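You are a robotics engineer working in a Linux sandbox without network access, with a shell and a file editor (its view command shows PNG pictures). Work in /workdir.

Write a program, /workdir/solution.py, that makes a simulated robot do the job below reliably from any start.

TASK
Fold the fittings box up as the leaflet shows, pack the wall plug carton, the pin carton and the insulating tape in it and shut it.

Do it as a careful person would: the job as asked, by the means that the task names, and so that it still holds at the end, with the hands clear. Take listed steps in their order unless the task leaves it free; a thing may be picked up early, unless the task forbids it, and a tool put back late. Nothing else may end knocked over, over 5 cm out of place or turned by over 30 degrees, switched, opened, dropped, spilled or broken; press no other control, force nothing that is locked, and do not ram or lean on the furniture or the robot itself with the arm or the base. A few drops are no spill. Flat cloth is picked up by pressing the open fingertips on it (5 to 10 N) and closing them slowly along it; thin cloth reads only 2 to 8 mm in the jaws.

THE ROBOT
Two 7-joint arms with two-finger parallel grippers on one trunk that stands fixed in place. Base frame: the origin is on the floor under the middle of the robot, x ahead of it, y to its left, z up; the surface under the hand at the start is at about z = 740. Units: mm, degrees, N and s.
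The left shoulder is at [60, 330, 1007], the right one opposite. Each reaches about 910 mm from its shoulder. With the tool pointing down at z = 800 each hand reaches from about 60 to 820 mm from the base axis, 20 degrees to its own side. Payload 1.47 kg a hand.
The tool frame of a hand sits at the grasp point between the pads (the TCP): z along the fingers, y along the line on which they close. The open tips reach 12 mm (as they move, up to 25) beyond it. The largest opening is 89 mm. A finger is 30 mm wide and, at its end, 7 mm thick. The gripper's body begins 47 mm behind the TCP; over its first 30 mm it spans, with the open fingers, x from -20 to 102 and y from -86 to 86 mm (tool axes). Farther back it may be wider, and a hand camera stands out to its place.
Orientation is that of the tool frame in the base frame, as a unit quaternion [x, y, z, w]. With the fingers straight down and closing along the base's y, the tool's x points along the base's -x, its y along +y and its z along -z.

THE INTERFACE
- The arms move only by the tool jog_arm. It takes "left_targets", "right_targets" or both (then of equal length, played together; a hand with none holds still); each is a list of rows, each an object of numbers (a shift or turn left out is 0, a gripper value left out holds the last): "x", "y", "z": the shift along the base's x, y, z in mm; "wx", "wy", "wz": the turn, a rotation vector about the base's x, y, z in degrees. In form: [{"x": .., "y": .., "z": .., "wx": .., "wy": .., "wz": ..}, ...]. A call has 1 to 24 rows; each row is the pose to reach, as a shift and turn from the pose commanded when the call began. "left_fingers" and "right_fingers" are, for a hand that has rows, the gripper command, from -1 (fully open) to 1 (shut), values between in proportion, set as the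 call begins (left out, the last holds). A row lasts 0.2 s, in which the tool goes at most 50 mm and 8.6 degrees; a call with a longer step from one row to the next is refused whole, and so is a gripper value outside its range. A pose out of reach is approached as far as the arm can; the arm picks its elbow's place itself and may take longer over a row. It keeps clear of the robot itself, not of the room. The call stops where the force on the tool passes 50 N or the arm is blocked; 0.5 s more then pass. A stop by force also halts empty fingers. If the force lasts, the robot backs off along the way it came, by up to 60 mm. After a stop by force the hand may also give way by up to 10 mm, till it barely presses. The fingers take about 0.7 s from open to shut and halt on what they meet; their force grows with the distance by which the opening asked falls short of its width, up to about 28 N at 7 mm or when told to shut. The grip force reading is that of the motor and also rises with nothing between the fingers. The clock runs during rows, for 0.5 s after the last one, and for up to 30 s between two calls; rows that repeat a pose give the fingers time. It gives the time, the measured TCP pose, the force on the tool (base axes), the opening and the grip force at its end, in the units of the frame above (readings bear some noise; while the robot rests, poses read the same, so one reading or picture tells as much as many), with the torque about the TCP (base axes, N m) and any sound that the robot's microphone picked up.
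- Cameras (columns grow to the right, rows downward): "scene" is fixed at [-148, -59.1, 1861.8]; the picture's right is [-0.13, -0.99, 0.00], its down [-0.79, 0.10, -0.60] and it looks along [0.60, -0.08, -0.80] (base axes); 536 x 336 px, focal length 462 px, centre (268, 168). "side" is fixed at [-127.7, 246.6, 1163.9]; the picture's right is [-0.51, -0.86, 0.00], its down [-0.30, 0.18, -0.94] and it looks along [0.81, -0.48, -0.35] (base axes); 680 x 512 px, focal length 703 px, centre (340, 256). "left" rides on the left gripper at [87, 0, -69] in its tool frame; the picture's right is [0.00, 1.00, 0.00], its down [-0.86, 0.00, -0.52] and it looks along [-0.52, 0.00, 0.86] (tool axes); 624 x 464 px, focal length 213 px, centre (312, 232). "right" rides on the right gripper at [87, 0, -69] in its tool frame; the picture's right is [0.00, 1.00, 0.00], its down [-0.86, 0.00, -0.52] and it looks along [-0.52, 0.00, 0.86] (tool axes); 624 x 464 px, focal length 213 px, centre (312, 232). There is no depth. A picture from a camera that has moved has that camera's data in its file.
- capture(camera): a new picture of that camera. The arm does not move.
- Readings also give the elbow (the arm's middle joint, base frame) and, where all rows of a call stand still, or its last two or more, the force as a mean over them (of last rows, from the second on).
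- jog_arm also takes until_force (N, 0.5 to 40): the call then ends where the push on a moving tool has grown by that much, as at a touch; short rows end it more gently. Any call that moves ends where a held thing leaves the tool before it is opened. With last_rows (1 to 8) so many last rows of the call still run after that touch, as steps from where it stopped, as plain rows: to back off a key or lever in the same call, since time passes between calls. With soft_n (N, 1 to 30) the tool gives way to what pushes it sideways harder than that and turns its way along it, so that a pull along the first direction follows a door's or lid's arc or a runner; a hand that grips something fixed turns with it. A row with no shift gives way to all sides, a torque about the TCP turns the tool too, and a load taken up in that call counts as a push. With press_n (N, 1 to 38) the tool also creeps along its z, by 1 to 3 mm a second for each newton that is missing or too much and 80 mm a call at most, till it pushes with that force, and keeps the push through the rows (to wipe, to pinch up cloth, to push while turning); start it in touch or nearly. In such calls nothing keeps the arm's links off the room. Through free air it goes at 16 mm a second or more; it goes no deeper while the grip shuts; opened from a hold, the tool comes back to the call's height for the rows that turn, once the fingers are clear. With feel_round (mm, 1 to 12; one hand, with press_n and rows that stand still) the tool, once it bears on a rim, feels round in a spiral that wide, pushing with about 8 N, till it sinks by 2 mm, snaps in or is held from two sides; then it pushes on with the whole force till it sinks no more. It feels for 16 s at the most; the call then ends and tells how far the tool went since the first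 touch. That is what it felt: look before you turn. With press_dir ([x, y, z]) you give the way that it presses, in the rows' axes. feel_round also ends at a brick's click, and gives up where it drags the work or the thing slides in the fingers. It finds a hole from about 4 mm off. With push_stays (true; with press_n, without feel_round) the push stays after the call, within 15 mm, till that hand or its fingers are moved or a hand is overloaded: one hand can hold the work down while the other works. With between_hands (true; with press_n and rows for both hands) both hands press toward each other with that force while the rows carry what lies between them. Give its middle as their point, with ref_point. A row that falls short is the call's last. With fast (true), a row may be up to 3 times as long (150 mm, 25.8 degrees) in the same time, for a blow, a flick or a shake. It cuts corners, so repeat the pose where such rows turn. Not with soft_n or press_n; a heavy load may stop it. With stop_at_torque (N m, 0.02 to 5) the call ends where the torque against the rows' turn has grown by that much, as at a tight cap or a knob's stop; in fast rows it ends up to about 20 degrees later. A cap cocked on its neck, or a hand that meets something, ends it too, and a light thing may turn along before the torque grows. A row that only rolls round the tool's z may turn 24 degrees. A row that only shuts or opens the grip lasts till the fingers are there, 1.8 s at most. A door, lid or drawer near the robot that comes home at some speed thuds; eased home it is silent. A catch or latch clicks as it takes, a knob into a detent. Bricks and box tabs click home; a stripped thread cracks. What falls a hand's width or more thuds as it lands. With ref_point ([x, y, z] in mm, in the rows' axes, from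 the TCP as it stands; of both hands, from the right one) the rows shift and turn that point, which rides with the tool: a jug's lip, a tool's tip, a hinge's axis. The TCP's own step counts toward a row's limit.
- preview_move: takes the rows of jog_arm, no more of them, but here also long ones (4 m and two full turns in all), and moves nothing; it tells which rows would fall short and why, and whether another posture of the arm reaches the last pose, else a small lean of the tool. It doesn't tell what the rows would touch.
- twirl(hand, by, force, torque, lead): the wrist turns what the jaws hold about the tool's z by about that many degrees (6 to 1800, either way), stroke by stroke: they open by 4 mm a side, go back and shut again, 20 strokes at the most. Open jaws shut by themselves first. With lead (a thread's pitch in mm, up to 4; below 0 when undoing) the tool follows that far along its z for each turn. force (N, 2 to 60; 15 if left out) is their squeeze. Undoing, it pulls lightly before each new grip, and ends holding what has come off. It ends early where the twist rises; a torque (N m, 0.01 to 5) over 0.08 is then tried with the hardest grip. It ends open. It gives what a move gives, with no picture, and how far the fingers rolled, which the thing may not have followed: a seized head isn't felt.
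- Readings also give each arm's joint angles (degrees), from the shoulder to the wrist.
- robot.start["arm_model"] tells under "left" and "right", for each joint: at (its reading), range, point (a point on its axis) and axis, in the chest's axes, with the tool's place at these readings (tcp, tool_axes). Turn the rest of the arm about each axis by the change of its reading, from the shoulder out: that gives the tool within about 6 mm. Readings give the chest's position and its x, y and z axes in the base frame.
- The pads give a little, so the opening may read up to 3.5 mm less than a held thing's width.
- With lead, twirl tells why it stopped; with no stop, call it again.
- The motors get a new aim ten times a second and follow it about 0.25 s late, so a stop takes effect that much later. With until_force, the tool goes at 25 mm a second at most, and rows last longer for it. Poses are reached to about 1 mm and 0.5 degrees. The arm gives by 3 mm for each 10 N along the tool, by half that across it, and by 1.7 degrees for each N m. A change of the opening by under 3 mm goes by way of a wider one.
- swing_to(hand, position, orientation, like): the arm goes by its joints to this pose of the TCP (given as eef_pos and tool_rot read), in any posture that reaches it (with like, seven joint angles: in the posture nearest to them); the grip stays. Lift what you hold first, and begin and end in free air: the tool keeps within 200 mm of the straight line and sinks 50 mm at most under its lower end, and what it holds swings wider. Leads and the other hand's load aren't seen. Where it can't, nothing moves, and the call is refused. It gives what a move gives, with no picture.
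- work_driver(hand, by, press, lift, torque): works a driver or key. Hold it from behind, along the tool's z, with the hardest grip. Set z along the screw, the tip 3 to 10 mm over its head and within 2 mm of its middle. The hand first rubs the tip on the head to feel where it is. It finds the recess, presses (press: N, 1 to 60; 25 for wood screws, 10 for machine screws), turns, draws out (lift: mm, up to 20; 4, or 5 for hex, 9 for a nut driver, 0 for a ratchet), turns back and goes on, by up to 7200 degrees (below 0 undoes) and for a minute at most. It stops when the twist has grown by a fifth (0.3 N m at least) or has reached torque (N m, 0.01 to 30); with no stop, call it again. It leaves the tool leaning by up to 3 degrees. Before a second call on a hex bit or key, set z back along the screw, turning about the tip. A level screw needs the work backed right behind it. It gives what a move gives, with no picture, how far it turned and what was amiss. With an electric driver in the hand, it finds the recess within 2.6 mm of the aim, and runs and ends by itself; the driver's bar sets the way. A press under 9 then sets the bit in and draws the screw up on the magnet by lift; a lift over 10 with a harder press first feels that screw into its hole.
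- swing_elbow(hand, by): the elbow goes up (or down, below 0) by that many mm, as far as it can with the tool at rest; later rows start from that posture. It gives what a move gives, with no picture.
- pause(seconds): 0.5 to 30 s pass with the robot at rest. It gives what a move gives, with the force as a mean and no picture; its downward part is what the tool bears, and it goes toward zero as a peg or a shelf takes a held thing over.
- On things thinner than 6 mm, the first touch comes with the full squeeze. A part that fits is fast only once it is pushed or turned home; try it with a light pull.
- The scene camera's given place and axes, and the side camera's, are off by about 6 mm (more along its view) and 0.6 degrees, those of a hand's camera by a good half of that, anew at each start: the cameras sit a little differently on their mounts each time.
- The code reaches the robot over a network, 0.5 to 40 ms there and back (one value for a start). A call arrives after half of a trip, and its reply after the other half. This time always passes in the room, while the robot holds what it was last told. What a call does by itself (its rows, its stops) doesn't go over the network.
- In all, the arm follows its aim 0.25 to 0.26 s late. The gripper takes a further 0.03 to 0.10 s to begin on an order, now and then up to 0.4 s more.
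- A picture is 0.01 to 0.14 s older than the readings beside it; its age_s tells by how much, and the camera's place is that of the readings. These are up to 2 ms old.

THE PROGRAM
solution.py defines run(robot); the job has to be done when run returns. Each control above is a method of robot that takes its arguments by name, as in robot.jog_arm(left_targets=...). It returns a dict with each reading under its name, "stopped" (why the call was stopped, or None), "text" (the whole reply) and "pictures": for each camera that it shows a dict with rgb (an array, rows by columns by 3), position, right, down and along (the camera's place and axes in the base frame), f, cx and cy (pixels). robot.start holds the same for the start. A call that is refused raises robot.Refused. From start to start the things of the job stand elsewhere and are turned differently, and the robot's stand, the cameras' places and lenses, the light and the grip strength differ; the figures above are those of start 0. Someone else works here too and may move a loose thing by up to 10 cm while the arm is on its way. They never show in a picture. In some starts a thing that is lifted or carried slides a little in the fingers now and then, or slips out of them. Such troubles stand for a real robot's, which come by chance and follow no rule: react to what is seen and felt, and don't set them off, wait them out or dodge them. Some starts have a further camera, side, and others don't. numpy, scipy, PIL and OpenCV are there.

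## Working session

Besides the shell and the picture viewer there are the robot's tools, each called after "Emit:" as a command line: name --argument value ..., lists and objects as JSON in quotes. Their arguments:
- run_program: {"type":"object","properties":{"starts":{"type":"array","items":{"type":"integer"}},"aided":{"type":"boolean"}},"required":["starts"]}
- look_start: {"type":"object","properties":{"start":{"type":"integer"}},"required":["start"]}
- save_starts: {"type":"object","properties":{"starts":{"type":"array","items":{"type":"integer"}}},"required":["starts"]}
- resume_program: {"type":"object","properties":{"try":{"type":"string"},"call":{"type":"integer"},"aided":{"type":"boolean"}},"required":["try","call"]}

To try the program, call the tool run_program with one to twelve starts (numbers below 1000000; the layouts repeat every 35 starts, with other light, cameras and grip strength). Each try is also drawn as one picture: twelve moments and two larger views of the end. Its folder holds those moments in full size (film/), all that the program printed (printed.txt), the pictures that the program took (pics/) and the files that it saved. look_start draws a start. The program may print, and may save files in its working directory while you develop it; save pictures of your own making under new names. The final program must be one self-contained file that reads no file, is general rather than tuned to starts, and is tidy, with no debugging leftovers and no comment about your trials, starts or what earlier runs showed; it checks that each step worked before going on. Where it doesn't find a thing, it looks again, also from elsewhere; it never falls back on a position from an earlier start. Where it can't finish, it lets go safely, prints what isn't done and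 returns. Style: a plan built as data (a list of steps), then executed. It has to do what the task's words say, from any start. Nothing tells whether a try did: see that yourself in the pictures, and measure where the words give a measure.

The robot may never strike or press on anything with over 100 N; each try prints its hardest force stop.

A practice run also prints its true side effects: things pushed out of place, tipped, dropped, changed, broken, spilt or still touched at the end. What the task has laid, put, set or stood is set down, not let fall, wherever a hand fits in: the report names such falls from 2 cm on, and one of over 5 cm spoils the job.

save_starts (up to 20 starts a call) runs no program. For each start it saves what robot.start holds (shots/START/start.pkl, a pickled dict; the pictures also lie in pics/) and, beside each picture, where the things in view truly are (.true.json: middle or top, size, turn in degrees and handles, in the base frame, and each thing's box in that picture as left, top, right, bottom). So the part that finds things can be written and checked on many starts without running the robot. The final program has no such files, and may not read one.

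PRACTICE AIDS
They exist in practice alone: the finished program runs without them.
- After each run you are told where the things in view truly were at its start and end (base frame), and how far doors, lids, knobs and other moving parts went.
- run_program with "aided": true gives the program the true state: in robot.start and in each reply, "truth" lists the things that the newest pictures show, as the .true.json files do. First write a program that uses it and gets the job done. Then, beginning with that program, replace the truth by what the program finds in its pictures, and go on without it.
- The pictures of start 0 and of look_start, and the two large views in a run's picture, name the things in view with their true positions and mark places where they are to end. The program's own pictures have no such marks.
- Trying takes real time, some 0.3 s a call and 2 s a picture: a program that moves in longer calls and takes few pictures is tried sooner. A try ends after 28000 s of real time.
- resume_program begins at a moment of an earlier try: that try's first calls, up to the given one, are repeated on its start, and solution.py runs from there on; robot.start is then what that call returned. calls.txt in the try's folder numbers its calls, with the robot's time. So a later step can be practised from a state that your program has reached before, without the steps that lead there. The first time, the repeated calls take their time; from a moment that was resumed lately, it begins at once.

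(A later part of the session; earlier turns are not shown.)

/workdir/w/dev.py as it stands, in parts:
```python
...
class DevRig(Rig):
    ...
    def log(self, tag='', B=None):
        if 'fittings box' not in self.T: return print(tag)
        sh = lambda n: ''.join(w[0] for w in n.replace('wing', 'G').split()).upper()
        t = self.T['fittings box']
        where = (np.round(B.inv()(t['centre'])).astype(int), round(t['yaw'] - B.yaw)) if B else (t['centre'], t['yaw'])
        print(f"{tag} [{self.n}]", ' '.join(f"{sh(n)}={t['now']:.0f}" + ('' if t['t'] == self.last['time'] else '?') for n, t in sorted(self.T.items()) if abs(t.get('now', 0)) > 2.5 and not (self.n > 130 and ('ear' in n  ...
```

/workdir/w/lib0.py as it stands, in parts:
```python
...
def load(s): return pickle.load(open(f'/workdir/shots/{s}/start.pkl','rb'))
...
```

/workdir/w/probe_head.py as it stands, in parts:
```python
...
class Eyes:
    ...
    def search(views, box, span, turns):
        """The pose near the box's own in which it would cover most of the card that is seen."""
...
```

View /workdir/runs/073_start2041/pics/380_right.png

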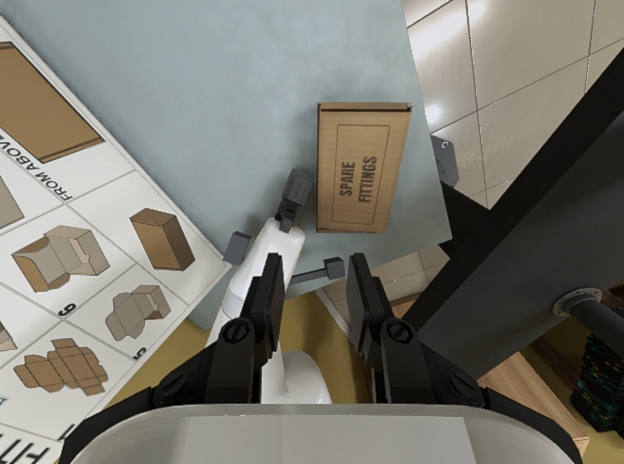

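```bash
cd /workdir; cat > w/t31.py <<'E'
import glob,re,sys,pickle,numpy as np
sys.path.insert(0,'/workdir')
def rel(T,n):
    b=T['fittings box']; a=np.radians(b['yaw']); d=np.array(T[n]['centre'])-b['centre']
    return f"{n[:3]}({d[0]*np.cos(a)+d[1]*np.sin(a):.0f},{-d[0]*np.sin(a)+d[1]*np.cos(a):.0f}){'' if T[n]['t']==b['t'] else '?'}"
d=glob.glob('runs/'+sys.argv[1])[0]
for f in sorted(glob.glob(d+'/view_*.pkl')):
    v=pickle.load(open(f,'rb')); T=v['T']
    if 'fittings box' in T and abs(T.get('left wall top',{}).get('now',0))>80:
        print(f[-14:], np.round(T['fittings box']['centre'],1), T['fittings box']['yaw'], *[rel(T,n)+str(np.round(T[n]['centre'][:2])) for n in ('wall plug carton','pin carton','insulating tape') if n in T])
E
python3 w/t31.py 073_start2041; sed -n 1,110p w/p3.py
```

```text
w_199_left.pkl [ 457. -122.  741.] -74.0 wal(-251,187)[567. 171.] pin(314,343)[ 873. -329.] ins(-80,164)[593.   0.]
_200_right.pkl [ 457. -122.  741.] -74.0 wal(-251,187)[567. 171.] pin(314,343)[ 873. -329.] ins(-80,164)[593.   0.]
w_206_left.pkl [ 457. -122.  741.] -74.0 wal(-251,187)[567. 171.] pin(314,343)[ 873. -329.] ins(-80,164)[593.   0.]
w_210_left.pkl [ 457. -122.  741.] -74.0 wal(-250,186)[567. 170.] pin(314,343)[ 873. -329.] ins(-80,164)[593.   0.]
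w_213_left.pkl [ 457. -122.  741.] -74.0 wal(-149,-5)[411.  20.] pin(314,343)[ 873. -329.] ins(-80,164)[593.   0.]
w_221_left.pkl [ 457. -123.  741.] -74.0 wal(-30,2)[451. -94.] pin(313,343)[ 873. -329.] ins(-81,165)[593.   0.]
_227_right.pkl [ 457. -123.  741.] -74.0 wal(-30,2)[451. -94.] pin(313,343)[ 873. -329.] ins(-81,165)[593.   0.]
_231_right.pkl [ 457. -123.  741.] -74.0 wal(-30,2)[451. -94.] pin(313,343)[ 873. -329.] ins(-81,165)[593.   0.]
_242_right.pkl [ 457. -123.  741.] -74.0 wal(-30,2)[451. -94.] pin(278,177)[ 704. -341.] ins(-81,165)[593.   0.]
_246_right.pkl [ 457. -123.  741.] -74.0 wal(-30,2)[451. -94.] pin(278,177)[ 704. -341.] ins(-81,165)[593.   0.]
_249_right.pkl [ 457. -123.  741.] -74.0 wal(-30,2)[451. -94.] pin(150,-8)[ 491. -269.] ins(-81,165)[593.   0.]
_257_right.pkl [ 458. -123.  741.] -74.0 wal(-32,2)[451. -92.] pin(30,1)[ 467. -152.] ins(-81,164)[593.   0.]
_263_right.pkl [ 458. -123.  741.] -74.0 wal(-32,2)[451. -92.] pin(30,1)[ 467. -152.] ins(-81,164)[593.   0.]
_267_right.pkl [ 458. -123.  741.] -74.0 wal(-32,2)[451. -92.] pin(30,1)[ 467. -152.] ins(-82,166)[595.   2.]
_271_right.pkl [ 458. -123.  741.] -74.0 wal(-32,2)[451. -92.] pin(30,1)[ 467. -152.] ins(148,-4)[ 495. -266.]
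_279_right.pkl [ 458. -123.  741.] -74.0 wal(-32,2)[451. -92.] pin(30,1)[ 467. -152.] ins(-21,12)[464. -99.]
w_286_left.pkl [ 458. -123.  741.] -74.0 wal(-32,2)[451. -92.] pin(30,1)[ 467. -152.] ins(-21,12)[464. -99.]
_287_right.pkl [ 458. -123.  741.] -74.0 wal(-32,2)[451. -92.] pin(30,1)[ 467. -152.] ins(-21,12)[464. -99.]
w_295_left.pkl [ 464. -122.  741.] -73.0 wal(-32,-2)[453. -92.] pin(30,-3)[ 470. -152.] ins(-21,9)[466. -99.]
_296_right.pkl [ 464. -122.  741.] -73.0 wal(-32,-2)[453. -92.] pin(30,-3)[ 470. -152.] ins(-21,9)[466. -99.]
w_305_left.pkl [ 464. -122.  741.] -73.0 wal(-32,-2)[453. -92.] pin(30,-3)[ 470. -152.] ins(-21,9)[466. -99.]
_306_right.pkl [ 464. -122.  741.] -73.0 wal(-32,-2)[453. -92.] pin(30,-3)[ 470. -152.] ins(-21,9)[466. -99.]
w_314_left.pkl [ 473. -119.  741.] -73.0 wal(-30,-7)[457. -92.] pin(31,-8)[ 474. -151.] ins(-20,2)[469. -99.]
_315_right.pkl [ 473. -119.  741.] -73.0 wal(-30,-7)[457. -92.] pin(31,-8)[ 474. -151.] ins(-20,2)[469. -99.]
_339_right.pkl [ 473. -118.  741.] -73.0 wal(-31,-8)[456. -91.] pin(31,-9)[ 473. -150.] ins(-21,1)[468. -98.]


# ---------------------------------------------------------------- the box and the things

def mirrored(half):
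    return half + [(-u, v) for u, v in half[::-1]]


def blank_panels():
    """Each panel's parent, a point of its crease, the crease's direction and the outline.

    The box's axes are u along its length (to its right), v toward the lid and z up.
    """
    panels = {
        'floor': (None, None, None, mirrored([(80.9, -48.6), (80.9, 48.3)])),
        'front': ('floor', (0, -48.6), -X, mirrored([(78.4, -48.6), (78.4, -100), (10, -100), (7, -93), (1, -90)])),
        'back': ('floor', (0, 48.3), X, mirrored([(78.4, 48.3), (78.4, 100.5)])),
        'lid': ('back', (0, 100.5), X, mirrored([(72.5, 100.5), (72.5, 194.9)])),
        'tuck': ('lid', (0, 194.9), X, mirrored([(68, 194.9), (67.5, 222), (65, 231.5), (58.5, 238.5), (49, 241)])),
    }
    for side, sign in SIDE.items():
        for name, parent, outline in (
                ('front ear', 'front', [(78.4, -51), (118, -51), (122, -56), (122, -83), (101, -98), (78.4, -98.5)]),
                ('back ear', 'back', [(78.4, 51), (118, 51), (122, 56), (122, 83), (101, 98), (78.4, 98.5)]),
                ('outer', 'floor', [(80.9, -49), (132.8, -49), (132.8, 49), (80.9, 49)]),
                ('ridge', side + ' outer', [(132.8, -46.5), (137.7, -46.5), (137.7, 46.5), (132.8, 46.5)]),
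                ('inner', side + ' ridge', [(137.7, -46.5), (187, -43.5), (187, 43.5), (137.7, 46.5)]),
                ('wing', 'lid', [(72.5, 103), (85, 107), (97, 116), (108, 129), (116, 145), (116, 177), (72.5, 193)])):
            panels[f'{side} {name}'] = (parent, (sign * outline[0][0], 0), -sign * Y, [(sign * u, v) for u, v in outline])
    return panels


def rim_of(outline):
    """Points all round an outline, and the outward direction at each."""
    corners = np.c_[outline, np.ones(len(outline))]
    rim = []
    for a, b in zip(corners, np.roll(corners, -1, 0)):
        out, count = unit(np.cross(b - a, Z)), math.ceil(np.linalg.norm(b - a) / 6)
        rim += [(a + (b - a) * (k + 0.5) / count, out * np.sign(out @ (a - corners.mean(0)))) for k in range(count)]
    return np.array(rim).transpose(1, 0, 2)


PANELS = blank_panels()
RIMS = {name: rim_of(panel[3]) for name, panel in PANELS.items()}
CREASES = list(PANELS)[1:]


class Box:
    """Where the box stands, and the angle of each crease."""

    def __init__(self, pose, folds=None):
        self.pose, self.folds = pose, dict.fromkeys(CREASES, 0.0) | (folds or {})

    def rims(self):
        """Each panel's rim points and outward directions, in the box's axes."""
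        poses = {}
        for name, (parent, point, axis, _) in PANELS.items():
            poses[name] = poses[parent] * about(vec(*point, 1), axis, self.folds[name]) if parent else Pose()
        return [(poses[name](points), out @ poses[name].R.T) for name, (points, out) in RIMS.items()]


def shifted(pose, x, y, yaw):
    return flat(pose.p[0] + x, pose.p[1] + y, pose.yaw + yaw, pose.p[2])


class Thing:
    """Something to pack: a carton, or a roll if it is as long as it is wide."""

    def __init__(self, size, colour, slot):
        self.size, self.colour, self.slot = size, colour, vec(*slot)
        self.round = size[0] == size[1]
        outline = [cos_sin(a) for a in range(0, 360, 15)] if self.round else itertools.product((-1, 1), repeat=2)
        self.corners = np.array([(x / 2, y / 2, z) for x, y in outline for z in (0, 1)]) * size
        self.radius = np.linalg.norm(self.corners[0, :2])

    def solid(self, place):
        return place, self.corners.min(0), self.corners.max(0)


LEAFLET = 420       # the leaflet's width
THINGS = {
    'wall plug carton': Thing((70, 44, 18), lambda red, blue: np.minimum((blue - red) / 0.28, blue / 0.15), (-29, 3, 2)),
    'pin carton': Thing((60, 36, 17), lambda red, blue: (blue + 1.6 * red) / -0.32, (31, 3, 2)),
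    'insulating tape': Thing((52, 52, 17), lambda red, blue: np.minimum(red / 0.3, (red + 1.6 * blue) / 0.2), (-22, 10, 20)),
}


# ---------------------------------------------------------------- seeing

def sample(image, pixels):
    """An image's values at some pixels; nan outside it."""
    flat_pixels = pixels.reshape(-1, pixels.shape[-2], 2).astype(np.float32)
    values = cv2.remap(image.astype(np.float32), flat_pixels, None, cv2.INTER_LINEAR, borderValue=math.nan)
    return values.reshape(pixels.shape[:-1])


def steepest(profiles, spacing):
    """Where each profile falls most, from its middle, and by how much; near falls count for more."""
    fall = profiles[:, :-4] - profiles[:, 4:]
    at = (np.arange(fall.shape[1]) - (fall.shape[1] - 1) / 2) * spacing
    best = np.nan_to_num(fall * (1 - 0.4 * np.abs(at) / at[-1])).argmax(1)
    near = np.abs(at - at[best, None]) <= 3 * spacing
    height = np.nan_to_num(fall[np.arange(len(fall)), best])
    weight = np.clip(np.nan_to_num(fall) - 0.5 * height[:, None], 0, None) * near + 1e-9
    return weight @ at / weight.sum(1), np.where(np.isnan(np.where(near, fall, 0)).any(1), 0, height)


class View:
    """A hand camera's picture as colours relative to the table's; nan where an arm is in the way."""
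```

```bash
cd /workdir; awk '$1>=287 && $1<=319' runs/073_start2041/full.txt | sed 's/\[[-0-9 ]*\] r:/ r:/; s/\[[-0-9 ]*\]$//' | cut -c1-170; cat > w/t32.py <<'E'
import glob,re,sys,pickle,numpy as np
def rel(T,n):
    b=T['fittings box']; a=np.radians(b['yaw']); d=np.array(T[n]['centre'])-b['centre']
    return -d[0]*np.sin(a)+d[1]*np.cos(a)
for d in sorted(glob.glob('runs/'+sys.argv[1])):
    try: L=open(d+'/log.txt').read().split('\n')
    except: continue
    m={int(l.split()[1]):int(re.search(r'\[(\d+)\]',l).group(1)) for l in L if l.startswith('== ')}
    if 21 not in m or 18 not in m: continue
    out=[];p0=None
    for f in sorted(glob.glob(d+'/view_*.pkl')):
        n=int(f.split('view_')[1][:3])
        if n>m[18] and 'right' in f[-10:]:
            T=pickle.load(open(f,'rb'))['T']; b=T['fittings box']; a=np.radians(b['yaw'])
            if p0 is None: p0=np.array(b['centre'])
            mv=(np.array(b['centre'])-p0)@[-np.sin(a),np.cos(a),0]
            out.append(f"{mv:3.0f}:{rel(T,'wall plug carton'):3.0f}")
    print(f'{d[5:]:16}', ' | '.join(out))
E
python3 w/t32.py '0[5-7]*'
```

```text
288 jog_arm 510 BW=87 FW=87? | [ 2 -2  1] -1 tilt 0 l: [506. -79. 980.] F[1. 0. 1.] w60.4  r: [ 534. -320.  990.] F[-1. -1. -0.] w0.0 
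289 jog_arm 511 BW=87 FW=87? | [ 2 -2  1] -1 tilt 0 l: [506. -79. 889.] F[ 0. -0.  1.] w60.1  r: [ 534. -320.  990.] F[ 0. -0. -0.] w0.0 
290 jog_arm 512 BW=86 FW=87? L=4 | [2 5 1] -1 tilt 0 l: [505. -79. 890.] F[-0. -0.  0.] w2.0  r: [ 534. -320.  990.] F[-0.  0. -0.] w0.0 
291 jog_arm 517 BW=86 FW=87? L=4 RLG=164 | [3 4 1] 0 tilt 0 l: [505. -79. 890.] F[ 1.  0. -0.] w2.0  r: [ 507. -171.  860.] F[-0. -0. -1.] w0.0 
292 pause 522 BW=86 FW=87? L=4 RLG=164 | [3 4 1] 0 tilt 0 l: [505. -79. 890.] F[1. 0. 0.] w2.0  r: [ 507. -172.  860.] F[-1.  0. -0.] w0.0 
293 jog_arm 525 BW=86 FW=87? L=4 RLG=95 | [3 4 1] 0 tilt 0 l: [505. -79. 890.] F[-0.  0. -0.] w2.0  r: [ 536. -319.  991.] F[0. 0. 1.] w0.0 
294 pause 526 BW=86 FW=87? L=4 RLG=95 | [3 4 1] 0 tilt 0 l: [505. -79. 890.] F[ 0.  0. -0.] w2.0  r: [ 536. -319.  991.] F[-0.  0.  0.] w0.0 
297 jog_arm 527 BW=86 FW=87? RLG=95 | [ 2 -1  1] -0 tilt 0 l: [505. -80. 890.] F[ 0. -0.  0.] w30.1  r: [ 536. -319.  991.] F[ 0.  0. -0.] w0.0 
298 jog_arm 530 BW=86? FW=87? RLG=95 | [ 2 -1  1] -0 tilt 0 l: [414. 100. 987.] F[-0.  0.  0.] w30.1  r: [ 536. -319.  991.] F[-0. -0. -0.] w0.0 
299 jog_arm 530 BW=86? FW=87? RLG=95 | [ 2 -1  1] -0 tilt 0 l: [415. 100. 987.] F[ 0.  1. -0.] w30.1  r: [ 536. -319. 1030.] F[-0. -1.  0.] w0.0 
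300 swing_to 536 BW=86 FW=87? RLG=95 | [ 2 -1  1] -0 tilt 0 l: [415. 100. 987.] F[-0. -0. -0.] w30.1  r: [ 526. -127.  999.] F[ 0.  0. -0.] w0.0 
301 jog_arm 537 BW=86 FW=87? RLG=95 | [ 2 -1  1] -0 tilt 0 l: [415. 100. 987.] F[0. 0. 0.] w30.1  r: [ 525. -127. 1000.] F[ 0.  0. -0.] w60.5 
302 swing_to 542 BW=86 FW=87? RLG=95 | [ 2 -1  1] -0 tilt 0 l: [418.  87. 990.] F[-0. -1.  0.] w30.1  r: [ 525. -127. 1000.] F[ 0.  0. -0.] w60.5 
303 jog_arm 544 BW=86 FW=87? RLG=95 | [ 2 -1  1] -0 tilt 0 l: [418.  87. 990.] F[-0.  0. -0.] w0.0  r: [ 525. -127. 1000.] F[-0.  0.  0.] w60.5 
304 pause 545 BW=86 FW=87? RLG=95 | [ 2 -1  1] -0 tilt 0 l: [418.  87. 990.] F[ 0. -0. -0.] w0.0  r: [ 525. -127. 1000.] F[0. 0. 0.] w60.5 
307 jog_arm 546 BW=86 FW=87? RLG=95 | [ 1 -6  1] 0 tilt 0 l: [418.  87. 990.] F[0. 0. 1.] w0.0  r: [ 529. -128.  980.] F[ 1.  1. -0.] w60.5 
308 jog_arm 548 BW=86 FW=87? RLG=95 | [ 1 -6  1] 0 tilt 0 l: [418.  87. 990.] F[-0. -0.  0.] w0.0  r: [ 530. -126.  890.] F[ 0.  0. -2.] w60.5 
309 jog_arm 549 BW=86 FW=87? L=4 RLG=95 | [1 4 1] 0 tilt 0 l: [418.  87. 990.] F[0. 0. 0.] w0.0  r: [ 529. -126.  890.] F[ 0.  0. -0.] w2.1 
310 jog_arm 554 BW=86 FW=87? LLG=164 L=4 RLG=95 | [1 4 1] 0 tilt 0 l: [482. -50. 860.] F[-1.  0.  0.] w0.0  r: [ 530. -126.  890.] F[ 2. -1.  0.] w2.1 
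311 pause 559 BW=86 FW=87? LLG=164 L=4 RLG=95 | [1 5 1] 0 tilt 0 l: [482. -50. 860.] F[-1.  0. -0.] w0.0  r: [ 530. -126.  890.] F[ 1. -0. -0.] w2.1 
312 jog_arm 562 BW=86 FW=87? LLG=95 L=4 RLG=95 | [1 4 1] 0 tilt 0 l: [425.  89. 989.] F[ 1. -0.  0.] w0.0  r: [ 530. -126.  890.] F[ 0.  0. -0.] w2.1 
313 pause 563 BW=86 FW=87? LLG=95 L=4 RLG=95 | [1 4 1] 0 tilt 0 l: [425.  89. 989.] F[ 0.  0. -0.] w0.0  r: [ 530. -126.  890.] F[-0. -0.  0.] w2.1 
316 swing_to 569 BW=86 FW=87? LLG=95 L=4 RLG=95 | [ 1 -2  1] -0 tilt 0 l: [494. 108. 876.] F[-0. -0. -1.] w0.0  r: [ 530. -126.  890.] F[ 0. -0.  0.] w2.1 
317 jog_arm 572 BW=86 FW=87? LLG=95 L=4 RLG=95 | [ 1 -1  1] -0 tilt 0 l: [554. -74. 784.] F[-1.  0.  0.] w0.0  r: [ 530. -126.  890.] F[ 0.  1. -0.] w2.1 
318 jog_arm 572 BW=86 FW=87? LLG=95 L=4 RLG=95 | [ 1 -2  1] -0 tilt 0 l: [540. -78. 786.] F[ 1. -1. -0.] w0.0  r: [ 530. -126.  890.] F[-0. -0. -0.] w2.1 
319 jog_arm 573 BW=86 FW=87? LLG=95 RLG=95 | [ 1 -2  1] -0 tilt 0 l: [540. -77. 785.] F[ 0. -0. -0.] w0.0  r: [ 530. -126.  890.] F[-0.  0.  0.] w16.1 
050_start17        0:  3 |   4:  0 |   4:  0 |   9: -2 |  11: -3
050_start37        0:  2 |   6: -0 |   6: -0 |  12: -5 |  14: -5
050_start42        0:  5 |   5:  1 |   5:  1 |   9: -0 |  13: -1
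050_start56        0:  2 |   4: -1 |   4: -1 |  11: -5 |  15: -6
050_start60        0:  3 |   6: -1 |   6: -1 |   9: -1 |  14: -1
051_start65        0:  4 |   3:  2 |   3:  2 |   8: -1 |   9: -1 |   9: -1 |   9: -1 |   9: -1 |   9: -1 |   9: -1
052_start71        0:  2 |   3: -0 |   3: -0 |   9: -5 |  12: -6
052_start73        0:  2 |   6:  0 |   6:  0 |  14: -2 |  19: -1
052_start75        0:  2 |   4: -1 |   4: -1 |   8: -2 |  11: -3
052_start76        0:  5 |   4:  2 |   4:  2 |   7: -0 |   8:  0
053_start109       0:  3 |   3:  1 |   3:  1 |   8: -0 |   9: -0
053_start114       0: -1 |   3: -1 |   3: -1 |   8: -4 |   9: -4
053_start81        0:  3 |   3:  1 |   3:  1 |   7: -1 |  10: -2
053_start82        0:  4 |   4:  1 |   4:  1 |   5:  1 |   4:  0
053_start84        0:  4 |   4:  1 |   4:  1 |   8: -2 |  10: -3
055_start1000      0:  3 |   4:  1 |   4:  1 |   9: -3 |  12: -4
055_start1016      0:  3 |   3:  1 |   3:  1 |   7: -1 |  10: -1
055_start80        0:  1 |   4:  0 |   4:  0 |   8: -3 |  11: -4
055_start85        0:  2 |   4: -0 |   4: -0 |   9: -2 |  11: -3
055_start88        0:  1 |   4: -2 |   4: -2 |   9: -6 |  12: -7
056_start92        0:  4 |   5:  1 |   5:  1 |  11: -2 |  13: -2
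056_start93        0:  3 |   2:  3 |   2:  3 |   7: -1 |   8: -2
056_start94        0:  1 |   2:  0 |   2:  0 |   5: -0 |   6: -1
056_start97        0:  1 |   5: -3 |   5: -3 |   9: -5 |  12: -5
056_start98        0:  3 |   6: -3 |   6: -3 |   9: -5 |   7: -4
057_start102       0:  3 |   4:  0 |   4:  0 |   9: -4 |  12: -4
057_start103       0:  3 |   6: -2 |   6: -2 |  11: -5 |  13: -5
057_start104       0:  2 |   4:  0 |   4:  0 |   7: -1 |   6: -2
057_start121       0:  3 |   6:  0 |   6:  0 |  14: -3 |  18: -4
057_start124       0:  2 |   3:  1 |   3:  1 |   6: -2 |   7: -2
060_start101       0:  4 |   2:  3 |   2:  3 |   5:  1 |   6:  1
060_start13        0:  5 |   3:  4 |   3:  4 |   7:  2
060_start48        0:  2 |   6: -1 |   6: -1 |   9: -2
060_start99        0:  1 |   7: -4 |   7: -4 |  13: -7 |  15: -7
062_start118       0:  4 |   5:  1 |   5:  1 |   8: -1 |   9: -1
062_start153       0:  3 |   3:  2 |   3:  2 |   8: -1 |  10: -0
062_start83        0: -0 |   4: -2 |   4: -2 |   5: -3 |   8: -2
073_start1998      0:  4 |   3:  2 |   3:  2 |   8: -2 |   6: -3
073_start2004      0:  1 |   3: -1 |   3: -1 |   9: -5 |  11: -5
073_start2041      0:  2 |   6: -2 |   6: -2 |  16: -7 |  16: -8
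073_start2042      0:  3 |   2:  1 |   2:  1 |   6:  0 |   6:  1
073_start2044      0:  3 |   3:  1 |   3:  1 |   8: -3 |  10: -3
073_start2045      0:  1 |   2: -1 |   2: -1 |   6: -2 |   6: -3
073_start2047      0:  2 |   4: -1 |   4: -1 |  11: -6 |  15: -6
```

```bash
cd /workdir; awk '$1>=189 && $1<=215' runs/073_start2046/full.txt | sed 's/ BW.*r:/ r:/' | cut -c1-150; python3 - <<'E'
import pickle,glob,numpy as np
for f in sorted(glob.glob('runs/073_start2046/view_*.pkl'))[-7:]:
    v=pickle.load(open(f,'rb')); t=v['T']['pin carton']; print(f[-18:], t['centre'], t['yaw'], t['tilt'], t['t'], v['now'])
E
ls runs/073_start2046/pics/*.png | tail -6; grep -h "take \[" runs/0[5-7]*/log.txt | grep -v "tilt 10" | awk '{print $5,$6,$0}' | sed 's/take \[[0-9]*\]//' | sort -n | cut -c1-110
```

```text
189 swing_to 324 r: [ 390. -410. 1030.] F[-0. -0. -0.] w18.5 [ -8 -28  -5 132  -2  75 -11]
190 swing_to 343 r: [ 819. -192.  948.] F[ 0. -1.  0.] w18.5 [  12   40    0   78  143    5 -145]
191 jog_arm 345 r: [ 818. -191.  839.] F[-1.  1. -0.] w84.5 [  22   50  -15   81  156   19 -148]
192 pause 346 r: [ 818. -191.  840.] F[ 0. -0.  0.] w84.5 [  22   50  -15   81  156   19 -148]
194 jog_arm 347 r: [ 876. -176.  800.] F[-0. -1.  1.] w84.5 [  19   69  -12   53  147   10 -137]
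195 jog_arm 349 r: [ 875. -176.  763.] F[-0. -0. -0.] w84.5 [  20   74  -16   50  152   12 -139]
196 jog_arm 350 r: [ 874. -176.  764.] F[-0. -0.  1.] w0.0 [  21   74  -16   51  153   12 -139]
197 jog_arm 351 r: [ 874. -176.  764.] F[-0. -1.  3.] w7.7 [  21   74  -16   51  154   12 -140]
198 jog_arm 353 r: [ 873. -177.  979.] F[-0. -0. -0.] w7.7 [  9  51  14  64  88  -7 -97]
199 swing_to 356 r: [ 693. -210.  976.] F[-0.  0.  0.] w7.7 [ 15  13  -4 116   4  13  -3]
200 jog_arm 358 r: [ 693. -211.  978.] F[-0. -0. -0.] w0.1 [ 15  13  -4 116   4  13  -3]
202 swing_to 360 r: [ 390. -410. 1030.] F[-0.  0.  0.] w0.1 [ -8 -28  -5 133  -2  75 -11]
203 swing_to 368 r: [ 862. -155.  960.] F[-0. -1. -0.] w0.1 [  6  47   6  73 -50   7  48]
204 jog_arm 370 r: [ 862. -155.  851.] F[-1. -1.  0.] w84.1 [ 16  59 -14  70 -53  -6  64]
205 pause 371 r: [ 862. -155.  851.] F[0. 0. 0.] w84.1 [ 16  59 -14  70 -53  -6  64]
207 jog_arm 373 r: [ 912. -150.  801.] F[-0. -1.  1.] w84.1 [  8  81   6  39 -46   7  42]
208 jog_arm 375 r: [ 910. -150.  766.] F[-1. -1.  3.] w84.3 [  8  89   6  30 -43   7  39]
209 jog_arm 376 r: [ 911. -151.  766.] F[-1. -1.  3.] w0.0 [  8  90   6  30 -43   7  39]
210 jog_arm 377 r: [ 911. -148.  767.] F[-1.  1.  3.] w7.6 [  8  90   7  30 -43   8  38]
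211 jog_arm 379 r: [ 913. -150.  978.] F[1. 0. 0.] w8.0 [  3  62  18  48 -43  20  32]
212 swing_to 381 r: [ 714. -191.  963.] F[ 0. -0.  0.] w8.0 [ 17  18  -4 114   7   6  -6]
213 jog_arm 382 r: [ 714. -192.  963.] F[ 0. -0. -0.] w0.0 [ 17  18  -4 114   7   6  -6]
215 swing_to 384 r: [ 390. -409. 1029.] F[0. 1. 1.] w0.0 [ -8 -28  -5 133  -2  75 -11]
/view_176_left.pkl [897.0, -170.0, 748.0] 75.0 0 300.4 300.4
/view_179_left.pkl [897.0, -170.0, 748.0] 75.0 0 306.3 306.3
/view_187_left.pkl [897.0, -170.0, 748.0] 75.0 0 317.6 317.6
view_193_right.pkl [897.0, -170.0, 748.0] 75.0 0 345.6 345.6
view_201_right.pkl [932.0, -148.0, 748.0] 65.0 0 357.9 357.9
view_206_right.pkl [932.0, -148.0, 748.0] 65.0 0 370.8 370.8
view_214_right.pkl [967.0, -133.0, 748.0] 55.0 0 381.7 381.7
runs/073_start2046/pics/209_left.png
runs/073_start2046/pics/218_left.png
runs/073_start2046/pics/225_right.png
runs/073_start2046/pics/233_right.png
runs/073_start2046/pics/239_right.png
runs/073_start2046/pics/247_right.png
0 -135     left tilt 0 -135 [ 56. 238.] True 52.1 insu [-0.8 -0.3] 0 z9 t0
0 -135     left tilt 0 -135 [ 61. 259.] True 50.1 insu [-0.8 -0.7] 0 z9 t0
0 -135     left tilt 0 -135 [ 63. 253.] True 52.2 insu [1.3 0. ] 0 z9 t0
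0 -135     left tilt 0 -135 [ 75. 334.] True 51.8 insu [-0.4  0. ] 0 z8 t0
0 -135     left tilt 0 -135 [ 75. 334.] True 52.1 insu [-0.3  0.7] 0 z9 t0
0 -135     left tilt 0 -135 [ 77. 193.] True 51.6 insu [0.3 0.4] 0 z8 t0
0 -135     left tilt 0 -135 [ 91. 308.] True 50.7 insu [ 0.3 -0.3] 0 z9 t0
0 -135     left tilt 0 -135 [108. 204.] True 51.6 insu [-0.6 -0.2] 0 z9 t0
0 -135     left tilt 0 -135 [129. 298.] True 51.8 insu [-0.2 -0.1] 0 z9 t0
0 -135     left tilt 0 -135 [129. 298.] True 52.1 insu [-1.2  0.1] 0 z9 t0
0 -135     left tilt 0 -135 [154. 239.] True 51.5 insu [0.9 1.2] 0 z10 t0
0 -135     left tilt 0 -135 [168. 138.] True 51.7 insu [-0.   0.4] 0 z9 t0
0 0     left tilt 0 0 [ 61. 259.] True 52.0 insu [ 0.5 -1. ] 0 z9 t0
0 0     left tilt 0 0 [ 62. 153.] True 43.2 wall [ 0.7 -0. ] -0 z10 t2
0 0     left tilt 0 0 [ 65. 185.] True 50.0 insu [1.  1.8] 0 z9 t0
0 0     left tilt 0 0 [ 67. 154.] True 43.2 wall [ 0.1 -0.9] -0 z10 t2
0 0     left tilt 0 0 [ 72. 320.] True 51.5 insu [ 0.7 -1.1] 0 z9 t0
0 0     left tilt 0 0 [ 75. 391.] True 43.3 wall [ 1.6 -1.2] -0 z9 t0
0 0     left tilt 0 0 [ 86. 216.] True 43.4 wall [-0.6 -0.2] -0 z9 t0
0 0     left tilt 0 0 [ 86. 237.] True 43.0 wall [0.9 0.1] -0 z9 t0
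0 0     left tilt 0 0 [ 86. 237.] True 43.3 wall [-0.4 -0. ] -0 z9 t0
0 0     left tilt 0 0 [65. 92.] True 43.2 wall [-0.5 -0.3] 0 z9 t0
0 0     right tilt 0 0 [ 85. 185.] True 43.1 wall [0.1 0.1] -0 z9 t0
0 0     right tilt 0 0 [108.  85.] True 43.1 wall [-0.1  0.6] 1 z9 t0
0 135     left tilt 0 135 [119. 283.] True 50.3 insu [-0.8 -0.8] 0 z9 t0
0 180     left tilt 0 180 [ 61. 285.] True 43.2 wall [-0.4  0.6] 0 z9 t0
0 180     left tilt 0 180 [ 62. 167.] True 51.7 insu [-0.   0.3] 0 z9 t0
0 180     left tilt 0 180 [ 64. 287.] True 43.2 wall [-0.1  0.3] 1 z9 t0
0 180     left tilt 0 180 [ 64. 287.] True 43.3 wall [-0.6  0.2] 0 z9 t0
0 180     left tilt 0 180 [ 76. 217.] True 51.8 insu [-0.4 -1. ] 0 z9 t0
0 180     left tilt 0 180 [ 77. 288.] True 43.2 wall [-0.  -0.4] -0 z9 t0
0 180     left tilt 0 180 [ 86. 293.] True 43.1 wall [ 0.6 -0.5] 0 z9 t0
0 180     left tilt 0 180 [ 87. 215.] True 43.0 wall [0.8 0.8] -0 z9 t0
0 180     left tilt 0 180 [ 87. 216.] True 43.2 wall [0.6 1. ] 1 z9 t0
0 180     left tilt 0 180 [ 87. 294.] True 43.1 wall [-0.3 -0.8] -0 z9 t0
0 180     left tilt 0 180 [ 88. 236.] True 42.8 wall [ 1.3 -0.5] -0 z9 t0
0 180     left tilt 0 180 [ 90. 179.] True 43.1 wall [-1.5  0.5] -1 z11 t0
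0 180     left tilt 0 180 [ 90. 179.] True 43.1 wall [-1.5  1.5] 0 z11 t0
0 180     left tilt 0 180 [ 91. 180.] True 43.2 wall [-1.3  0.8] 0 z11 t0
0 180     left tilt 0 180 [ 92. 277.] True 43.2 wall [-0.8 -0.2] 0 z9 t0
0 180     left tilt 0 180 [ 93. 169.] True 43.2 wall [ 0.2 -0.3] 0 z9 t0
0 180     left tilt 0 180 [ 99. 169.] True 43.1 wall [-1.3 -0.1] 0 z9 t0
0 180     left tilt 0 180 [101. 266.] True 51.9 insu [ 0.5 -1.2] 0 z9 t0
0 180     left tilt 0 180 [114. 295.] True 43.5 wall [-0.4  0.2] 0 z9 t0
0 180     left tilt 0 180 [118. 330.] True 43.5 wall [0. 0.] -1 z9 t0
0 180     left tilt 0 180 [119. 251.] False 0.3 wall [-0.1 -1.1] -0 z9 t0
0 180     left tilt 0 180 [119. 251.] True 42.9 wall [0.3 0.5] -0 z9 t0
0 180     left tilt 0 180 [123. 261.] True 43.2 wall [ 1.4 -0.3] 0 z9 t0
0 180     left tilt 0 180 [125. 285.] True 52.0 insu [-0.6  0.1] 0 z9 t0
0 180     left tilt 0 180 [126. 327.] False 0.1 wall [-0.5  1.1] -1 z9 t0
0 180     left tilt 0 180 [127. 305.] False 0.0 wall [-1.1  0.9] 1 z9 t0
0 180     left tilt 0 180 [157. 260.] True 43.1 wall [-1.1 -0.6] 0 z10 t2
0 180     left tilt 0 180 [157. 260.] True 43.2 wall [-0.3  0.3] -0 z10 t2
0 180     left tilt 0 180 [162. 225.] True 42.9 wall [-0.6  0.3] 1 z9 t0
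0 45     left tilt 0 45 [ 53. 329.] True 51.8 insu [-0.8 -0.4] 0 z9 t0
0 45     left tilt 0 45 [137. 139.] True 51.7 insu [-1.  -0.3] 0 z9 t0
0 90     left tilt 0 90 [ 79. 193.] True 51.0 insu [-0.9  0.4] 0 z9 t0
0 90     left tilt 0 90 [ 91. 309.] True 51.7 insu [ 0.1 -0.3] 0 z9 t0
0 90     left tilt 0 90 [101. 267.] True 51.7 insu [0.4 0.5] 0 z9 t0
0 90     left tilt 0 90 [113. 284.] True 51.4 insu [0.4 0.2] 0 z9 t0
0 90     left tilt 0 90 [137. 139.] True 51.4 insu [-0.3  0.2] 0 z9 t0
0 90     left tilt 0 90 [169. 137.] True 51.8 insu [ 0.5 -1.2] 0 z9 t0
25 -45     left tilt 25 -45 [ 51. 186.] True 51.6 insu [ 0.2 -0.3] 0 z9 t0
25 -90     left tilt 25 -90 [ 88. 229.] True 51.2 insu [-1.1 -0.2] 0 z9 t0
25 -90     left tilt 25 -90 [ 96. 259.] True 69.1 wall [-0.8 -0.2] 0 z9 t0
25 -90     left tilt 25 -90 [110. 287.] True 68.8 wall [-0.1 -0.1] -0 z9 t0
25 -90     left tilt 25 -90 [110. 289.] True 68.9 wall [ 0.6 -0.7] 1 z9 t0
25 -90     left tilt 25 -90 [237. 303.] True 69.2 wall [-1.7 -1. ] 1 z9 t0
25 -90     right tilt 25 -90 [496. 235.] True 59.7 pin  [ 0.3 -0.4] 0 z9 t0
25 -90     right tilt 25 -90 [593. 244.] True 60.0 pin  [-1.  -0.4] -0 z9 t0
25 0     left tilt 25 0 [65. 92.] True 42.9 wall [-0.1 -1.4] -0 z9 t0
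25 0     right tilt 25 0 [154. 292.] True 43.5 wall [0.4 0.6] 0 z9 t0
25 0     right tilt 25 0 [512. 239.] True 36.2 pin  [ 1.5 -0.5] -1 z9 t0
25 135     left tilt 25 135 [ 45. 242.] True 51.3 insu [0.2 0.5] 0 z9 t0
25 180     left tilt 25 180 [ 60. 124.] True 43.3 wall [-0.5  0. ] -1 z9 t0
25 180     left tilt 25 180 [ 76. 331.] True 51.4 insu [0.8 0.2] 0 z9 t0
25 180     left tilt 25 180 [174. 220.] True 43.6 wall [-0.6  1.2] -0 z9 t1
25 45     left tilt 25 45 [105. 163.] True 52.1 insu [-0.   0.8] 0 z9 t0
25 90     left tilt 25 90 [ 44. 242.] True 50.5 insu [-1.5  0.9] 0 z9 t0
25 90     left tilt 25 90 [ 45. 244.] True 50.0 insu [-0.4 -0.2] 0 z9 t0
42 -105     right tilt 42 -105 [570. 307.] True 64.7 pin  [ 2.1 -0.4] -0 z9 t0
42 -165     right tilt 42 -165 [523. 316.] True 36.0 pin  [-4.1 -0.2] -15 z9 t0
42 -75     left tilt 42 -75 [604. 346.] True 64.0 pin  [-1.2  1.1] -0 z9 t0
42 -75     left tilt 42 -75 [606. 347.] True 64.5 pin  [-0.5  1. ] -0 z9 t0
42 -75     left tilt 42 -75 [608. 346.] True 64.2 pin  [-1.7  1.1] -1 z8 t0
42 -75     right tilt 42 -75 [585. 329.] True 64.0 pin  [1.1 2.6] 0 z8 t0
42 -90     left tilt 42 -90 [116. 302.] True 68.4 wall [0.4 1.3] 0 z9 t0
42 -90     right tilt 42 -90 [548. 194.] True 59.9 pin  [0.1 1.1] -1 z8 t0
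42 -90     right tilt 42 -90 [550. 276.] True 60.1 pin  [-0.9 -0.5] -0 z8 t0
42 -90     right tilt 42 -90 [550. 278.] True 59.9 pin  [0.1 1.1] -0 z8 t0
42 -90     right tilt 42 -90 [551. 286.] True 59.9 pin  [ 1.2 -0.3] 0 z9 t0
42 -90     right tilt 42 -90 [553. 205.] False 0.0 pin  [0.9 1.3] 3 z8 t0
42 -90     right tilt 42 -90 [556. 206.] True 59.9 pin  [-0.6  0.1] -0 z9 t0
42 -90     right tilt 42 -90 [603. 236.] True 60.1 pin  [ 1.5 -0.5] -1 z8 t0
42 -90     right tilt 42 -90 [605. 237.] True 59.8 pin  [-0.2 -0.1] -0 z9 t0
42 -90     right tilt 42 -90 [625. 126.] True 60.2 pin  [ 1.3 -0.7] -0 z9 t0
42 0     left tilt 42 0 [ 39. 243.] True 52.2 insu [-0.2  0.9] 0 z9 t0
42 0     left tilt 42 0 [ 44. 241.] True 51.5 insu [-0.3  0.4] 0 z9 t0
42 0     right tilt 42 0 [ 47. 100.] True 43.3 wall [ 0.3 -0.2] -0 z9 t0
42 0     right tilt 42 0 [ 48. 100.] True 43.1 wall [-0.6  0.7] 0 z9 t0
42 0     right tilt 42 0 [ 96. 228.] True 51.3 insu [1.8 1.2] 0 z9 t0
42 0     right tilt 42 0 [107.  74.] True 51.3 insu [-1.4  0.7] 0 z9 t0
42 0     right tilt 42 0 [144. 151.] True 50.3 insu [0.8 2.1] 0 z8 t0
42 0     right tilt 42 0 [147. 329.] True 43.2 wall [0.6 1.5] 0 z11 t0
42 0     right tilt 42 0 [149. 268.] True 43.0 wall [-0.1  0.4] -1 z9 t0
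42 0     right tilt 42 0 [502. 277.] True 36.0 pin  [ 0.6 -1.2] -0 z11 t0
42 0     right tilt 42 0 [531. 239.] True 35.8 pin  [1.7 0.4] -1 z11 t0
42 0     right tilt 42 0 [578. 228.] True 36.1 pin  [0.1 0.5] -0 z8 t0
42 0     right tilt 42 0 [583. 239.] True 35.8 pin  [-0.2  0.5] -0 z9 t0
42 0     right tilt 42 0 [601. 223.] True 36.4 pin  [ 1.1 -1.2] 1 z8 t0
42 0     right tilt 42 0 [642. 234.] True 35.9 pin  [-0.8  0.1] 0 z9 t0
42 180     left tilt 42 180 [ 66. 153.] True 43.7 wall [-0.4 -0.8] 1 z10 t2
42 90     left tilt 42 90 [ 67. 153.] True 69.2 wall [-0.3  0.4] 1 z10 t2
42 90     left tilt 42 90 [ 67. 154.] True 68.9 wall [ 0.5 -0.7] -0 z10 t3
42 90     left tilt 42 90 [65. 71.] True 50.4 insu [-0.   1.2] 0 z9 t0
42 90     left tilt 42 90 [65. 71.] True 51.2 insu [-0.4 -0. ] 0 z9 t0
55 -15     right tilt 55 -15 [616. 262.] True 39.8 pin  [ 1.8 -2.3] 5 z9 t0
55 -30     right tilt 55 -30 [615. 253.] False 0.1 pin  [2.  0.3] 1 z8 t0
55 -60     right tilt 55 -60 [594. 370.] False 0.0 pin  [ 2.  -0.1] 1 z8 t0
55 -75     left tilt 55 -75 [600. 344.] True 63.3 pin  [-0.4  2.2] 0 z8 t0
55 -75     left tilt 55 -75 [607. 347.] True 62.7 pin  [-2.3  1.4] 0 z8 t0
55 -90     right tilt 55 -90 [543. 254.] True 60.3 pin  [1.  0.3] -1 z8 t0
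55 -90     right tilt 55 -90 [606. 182.] True 60.1 pin  [0.8 0.1] 1 z8 t0
55 -90     right tilt 55 -90 [628. 204.] True 60.0 pin  [1.9 0.6] -0 z9 t0
55 -90     right tilt 55 -90 [633. 203.] True 60.2 pin  [2.6 1.7] -0 z8 t0
55 -90     right tilt 55 -90 [648. 183.] True 60.3 pin  [ 2.2 -0.6] -1 z9 t0
55 0     left tilt 55 0 [110. 151.] True 50.0 insu [0.3 0.8] 0 z9 t0
55 0     left tilt 55 0 [136. 283.] True 43.2 wall [-0.3  0.4] -0 z9 t0
55 0     right tilt 55 0 [585. 256.] True 35.9 pin  [2.  0.9] -1 z8 t0
55 135     left tilt 55 135 [ 53. 176.] True 48.6 insu [-0.3  0.8] 0 z8 t0
55 180     right tilt 55 180 [179. 236.] True 43.0 wall [ 1.8 -1.8] -1 z9 t0
55 180     right tilt 55 180 [575. 317.] True 35.9 pin  [2.8 1.1] -1 z8 t0
55 180     right tilt 55 180 [631. 239.] True 36.1 pin  [1.5 0.8] -0 z9 t0
55 45     left tilt 55 45 [ 28. 205.] True 50.5 insu [0.1 1.9] 0 z10 t3
66 -15     right tilt 66 -15 [617. 327.] True 36.4 pin  [-2.2 -1.8] 13 z9 t0
66 -180     right tilt 66 -180 [585. 302.] True 36.0 pin  [2.1 3.4] -0 z9 t0
66 -30     right tilt 66 -30 [570. 345.] True 39.5 pin  [-0.5 -8.2] 14 z9 t0
66 -30     right tilt 66 -30 [597. 369.] True 40.4 pin  [-1.4 -7.2] 14 z9 t0
66 -60     right tilt 66 -60 [584. 329.] False 0.0 pin  [2.  1.3] 1 z8 t0
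66 -60     right tilt 66 -60 [584. 329.] False 0.1 pin  [1.5 0.9] 1 z8 t0
66 0     right tilt 66 0 [579. 255.] True 36.1 pin  [3.6 2.2] -0 z9 t0
66 0     right tilt 66 0 [594. 293.] True 36.1 pin  [3.2 1.4] -0 z8 t0
66 0     right tilt 66 0 [616. 327.] True 36.2 pin  [1.6 1.2] -0 z9 t0
66 0     right tilt 66 0 [630. 250.] True 36.0 pin  [1.4 0.9] 0 z8 t0
66 0     right tilt 66 0 [636. 252.] True 36.0 pin  [3.6 2.6] -0 z9 t0
```

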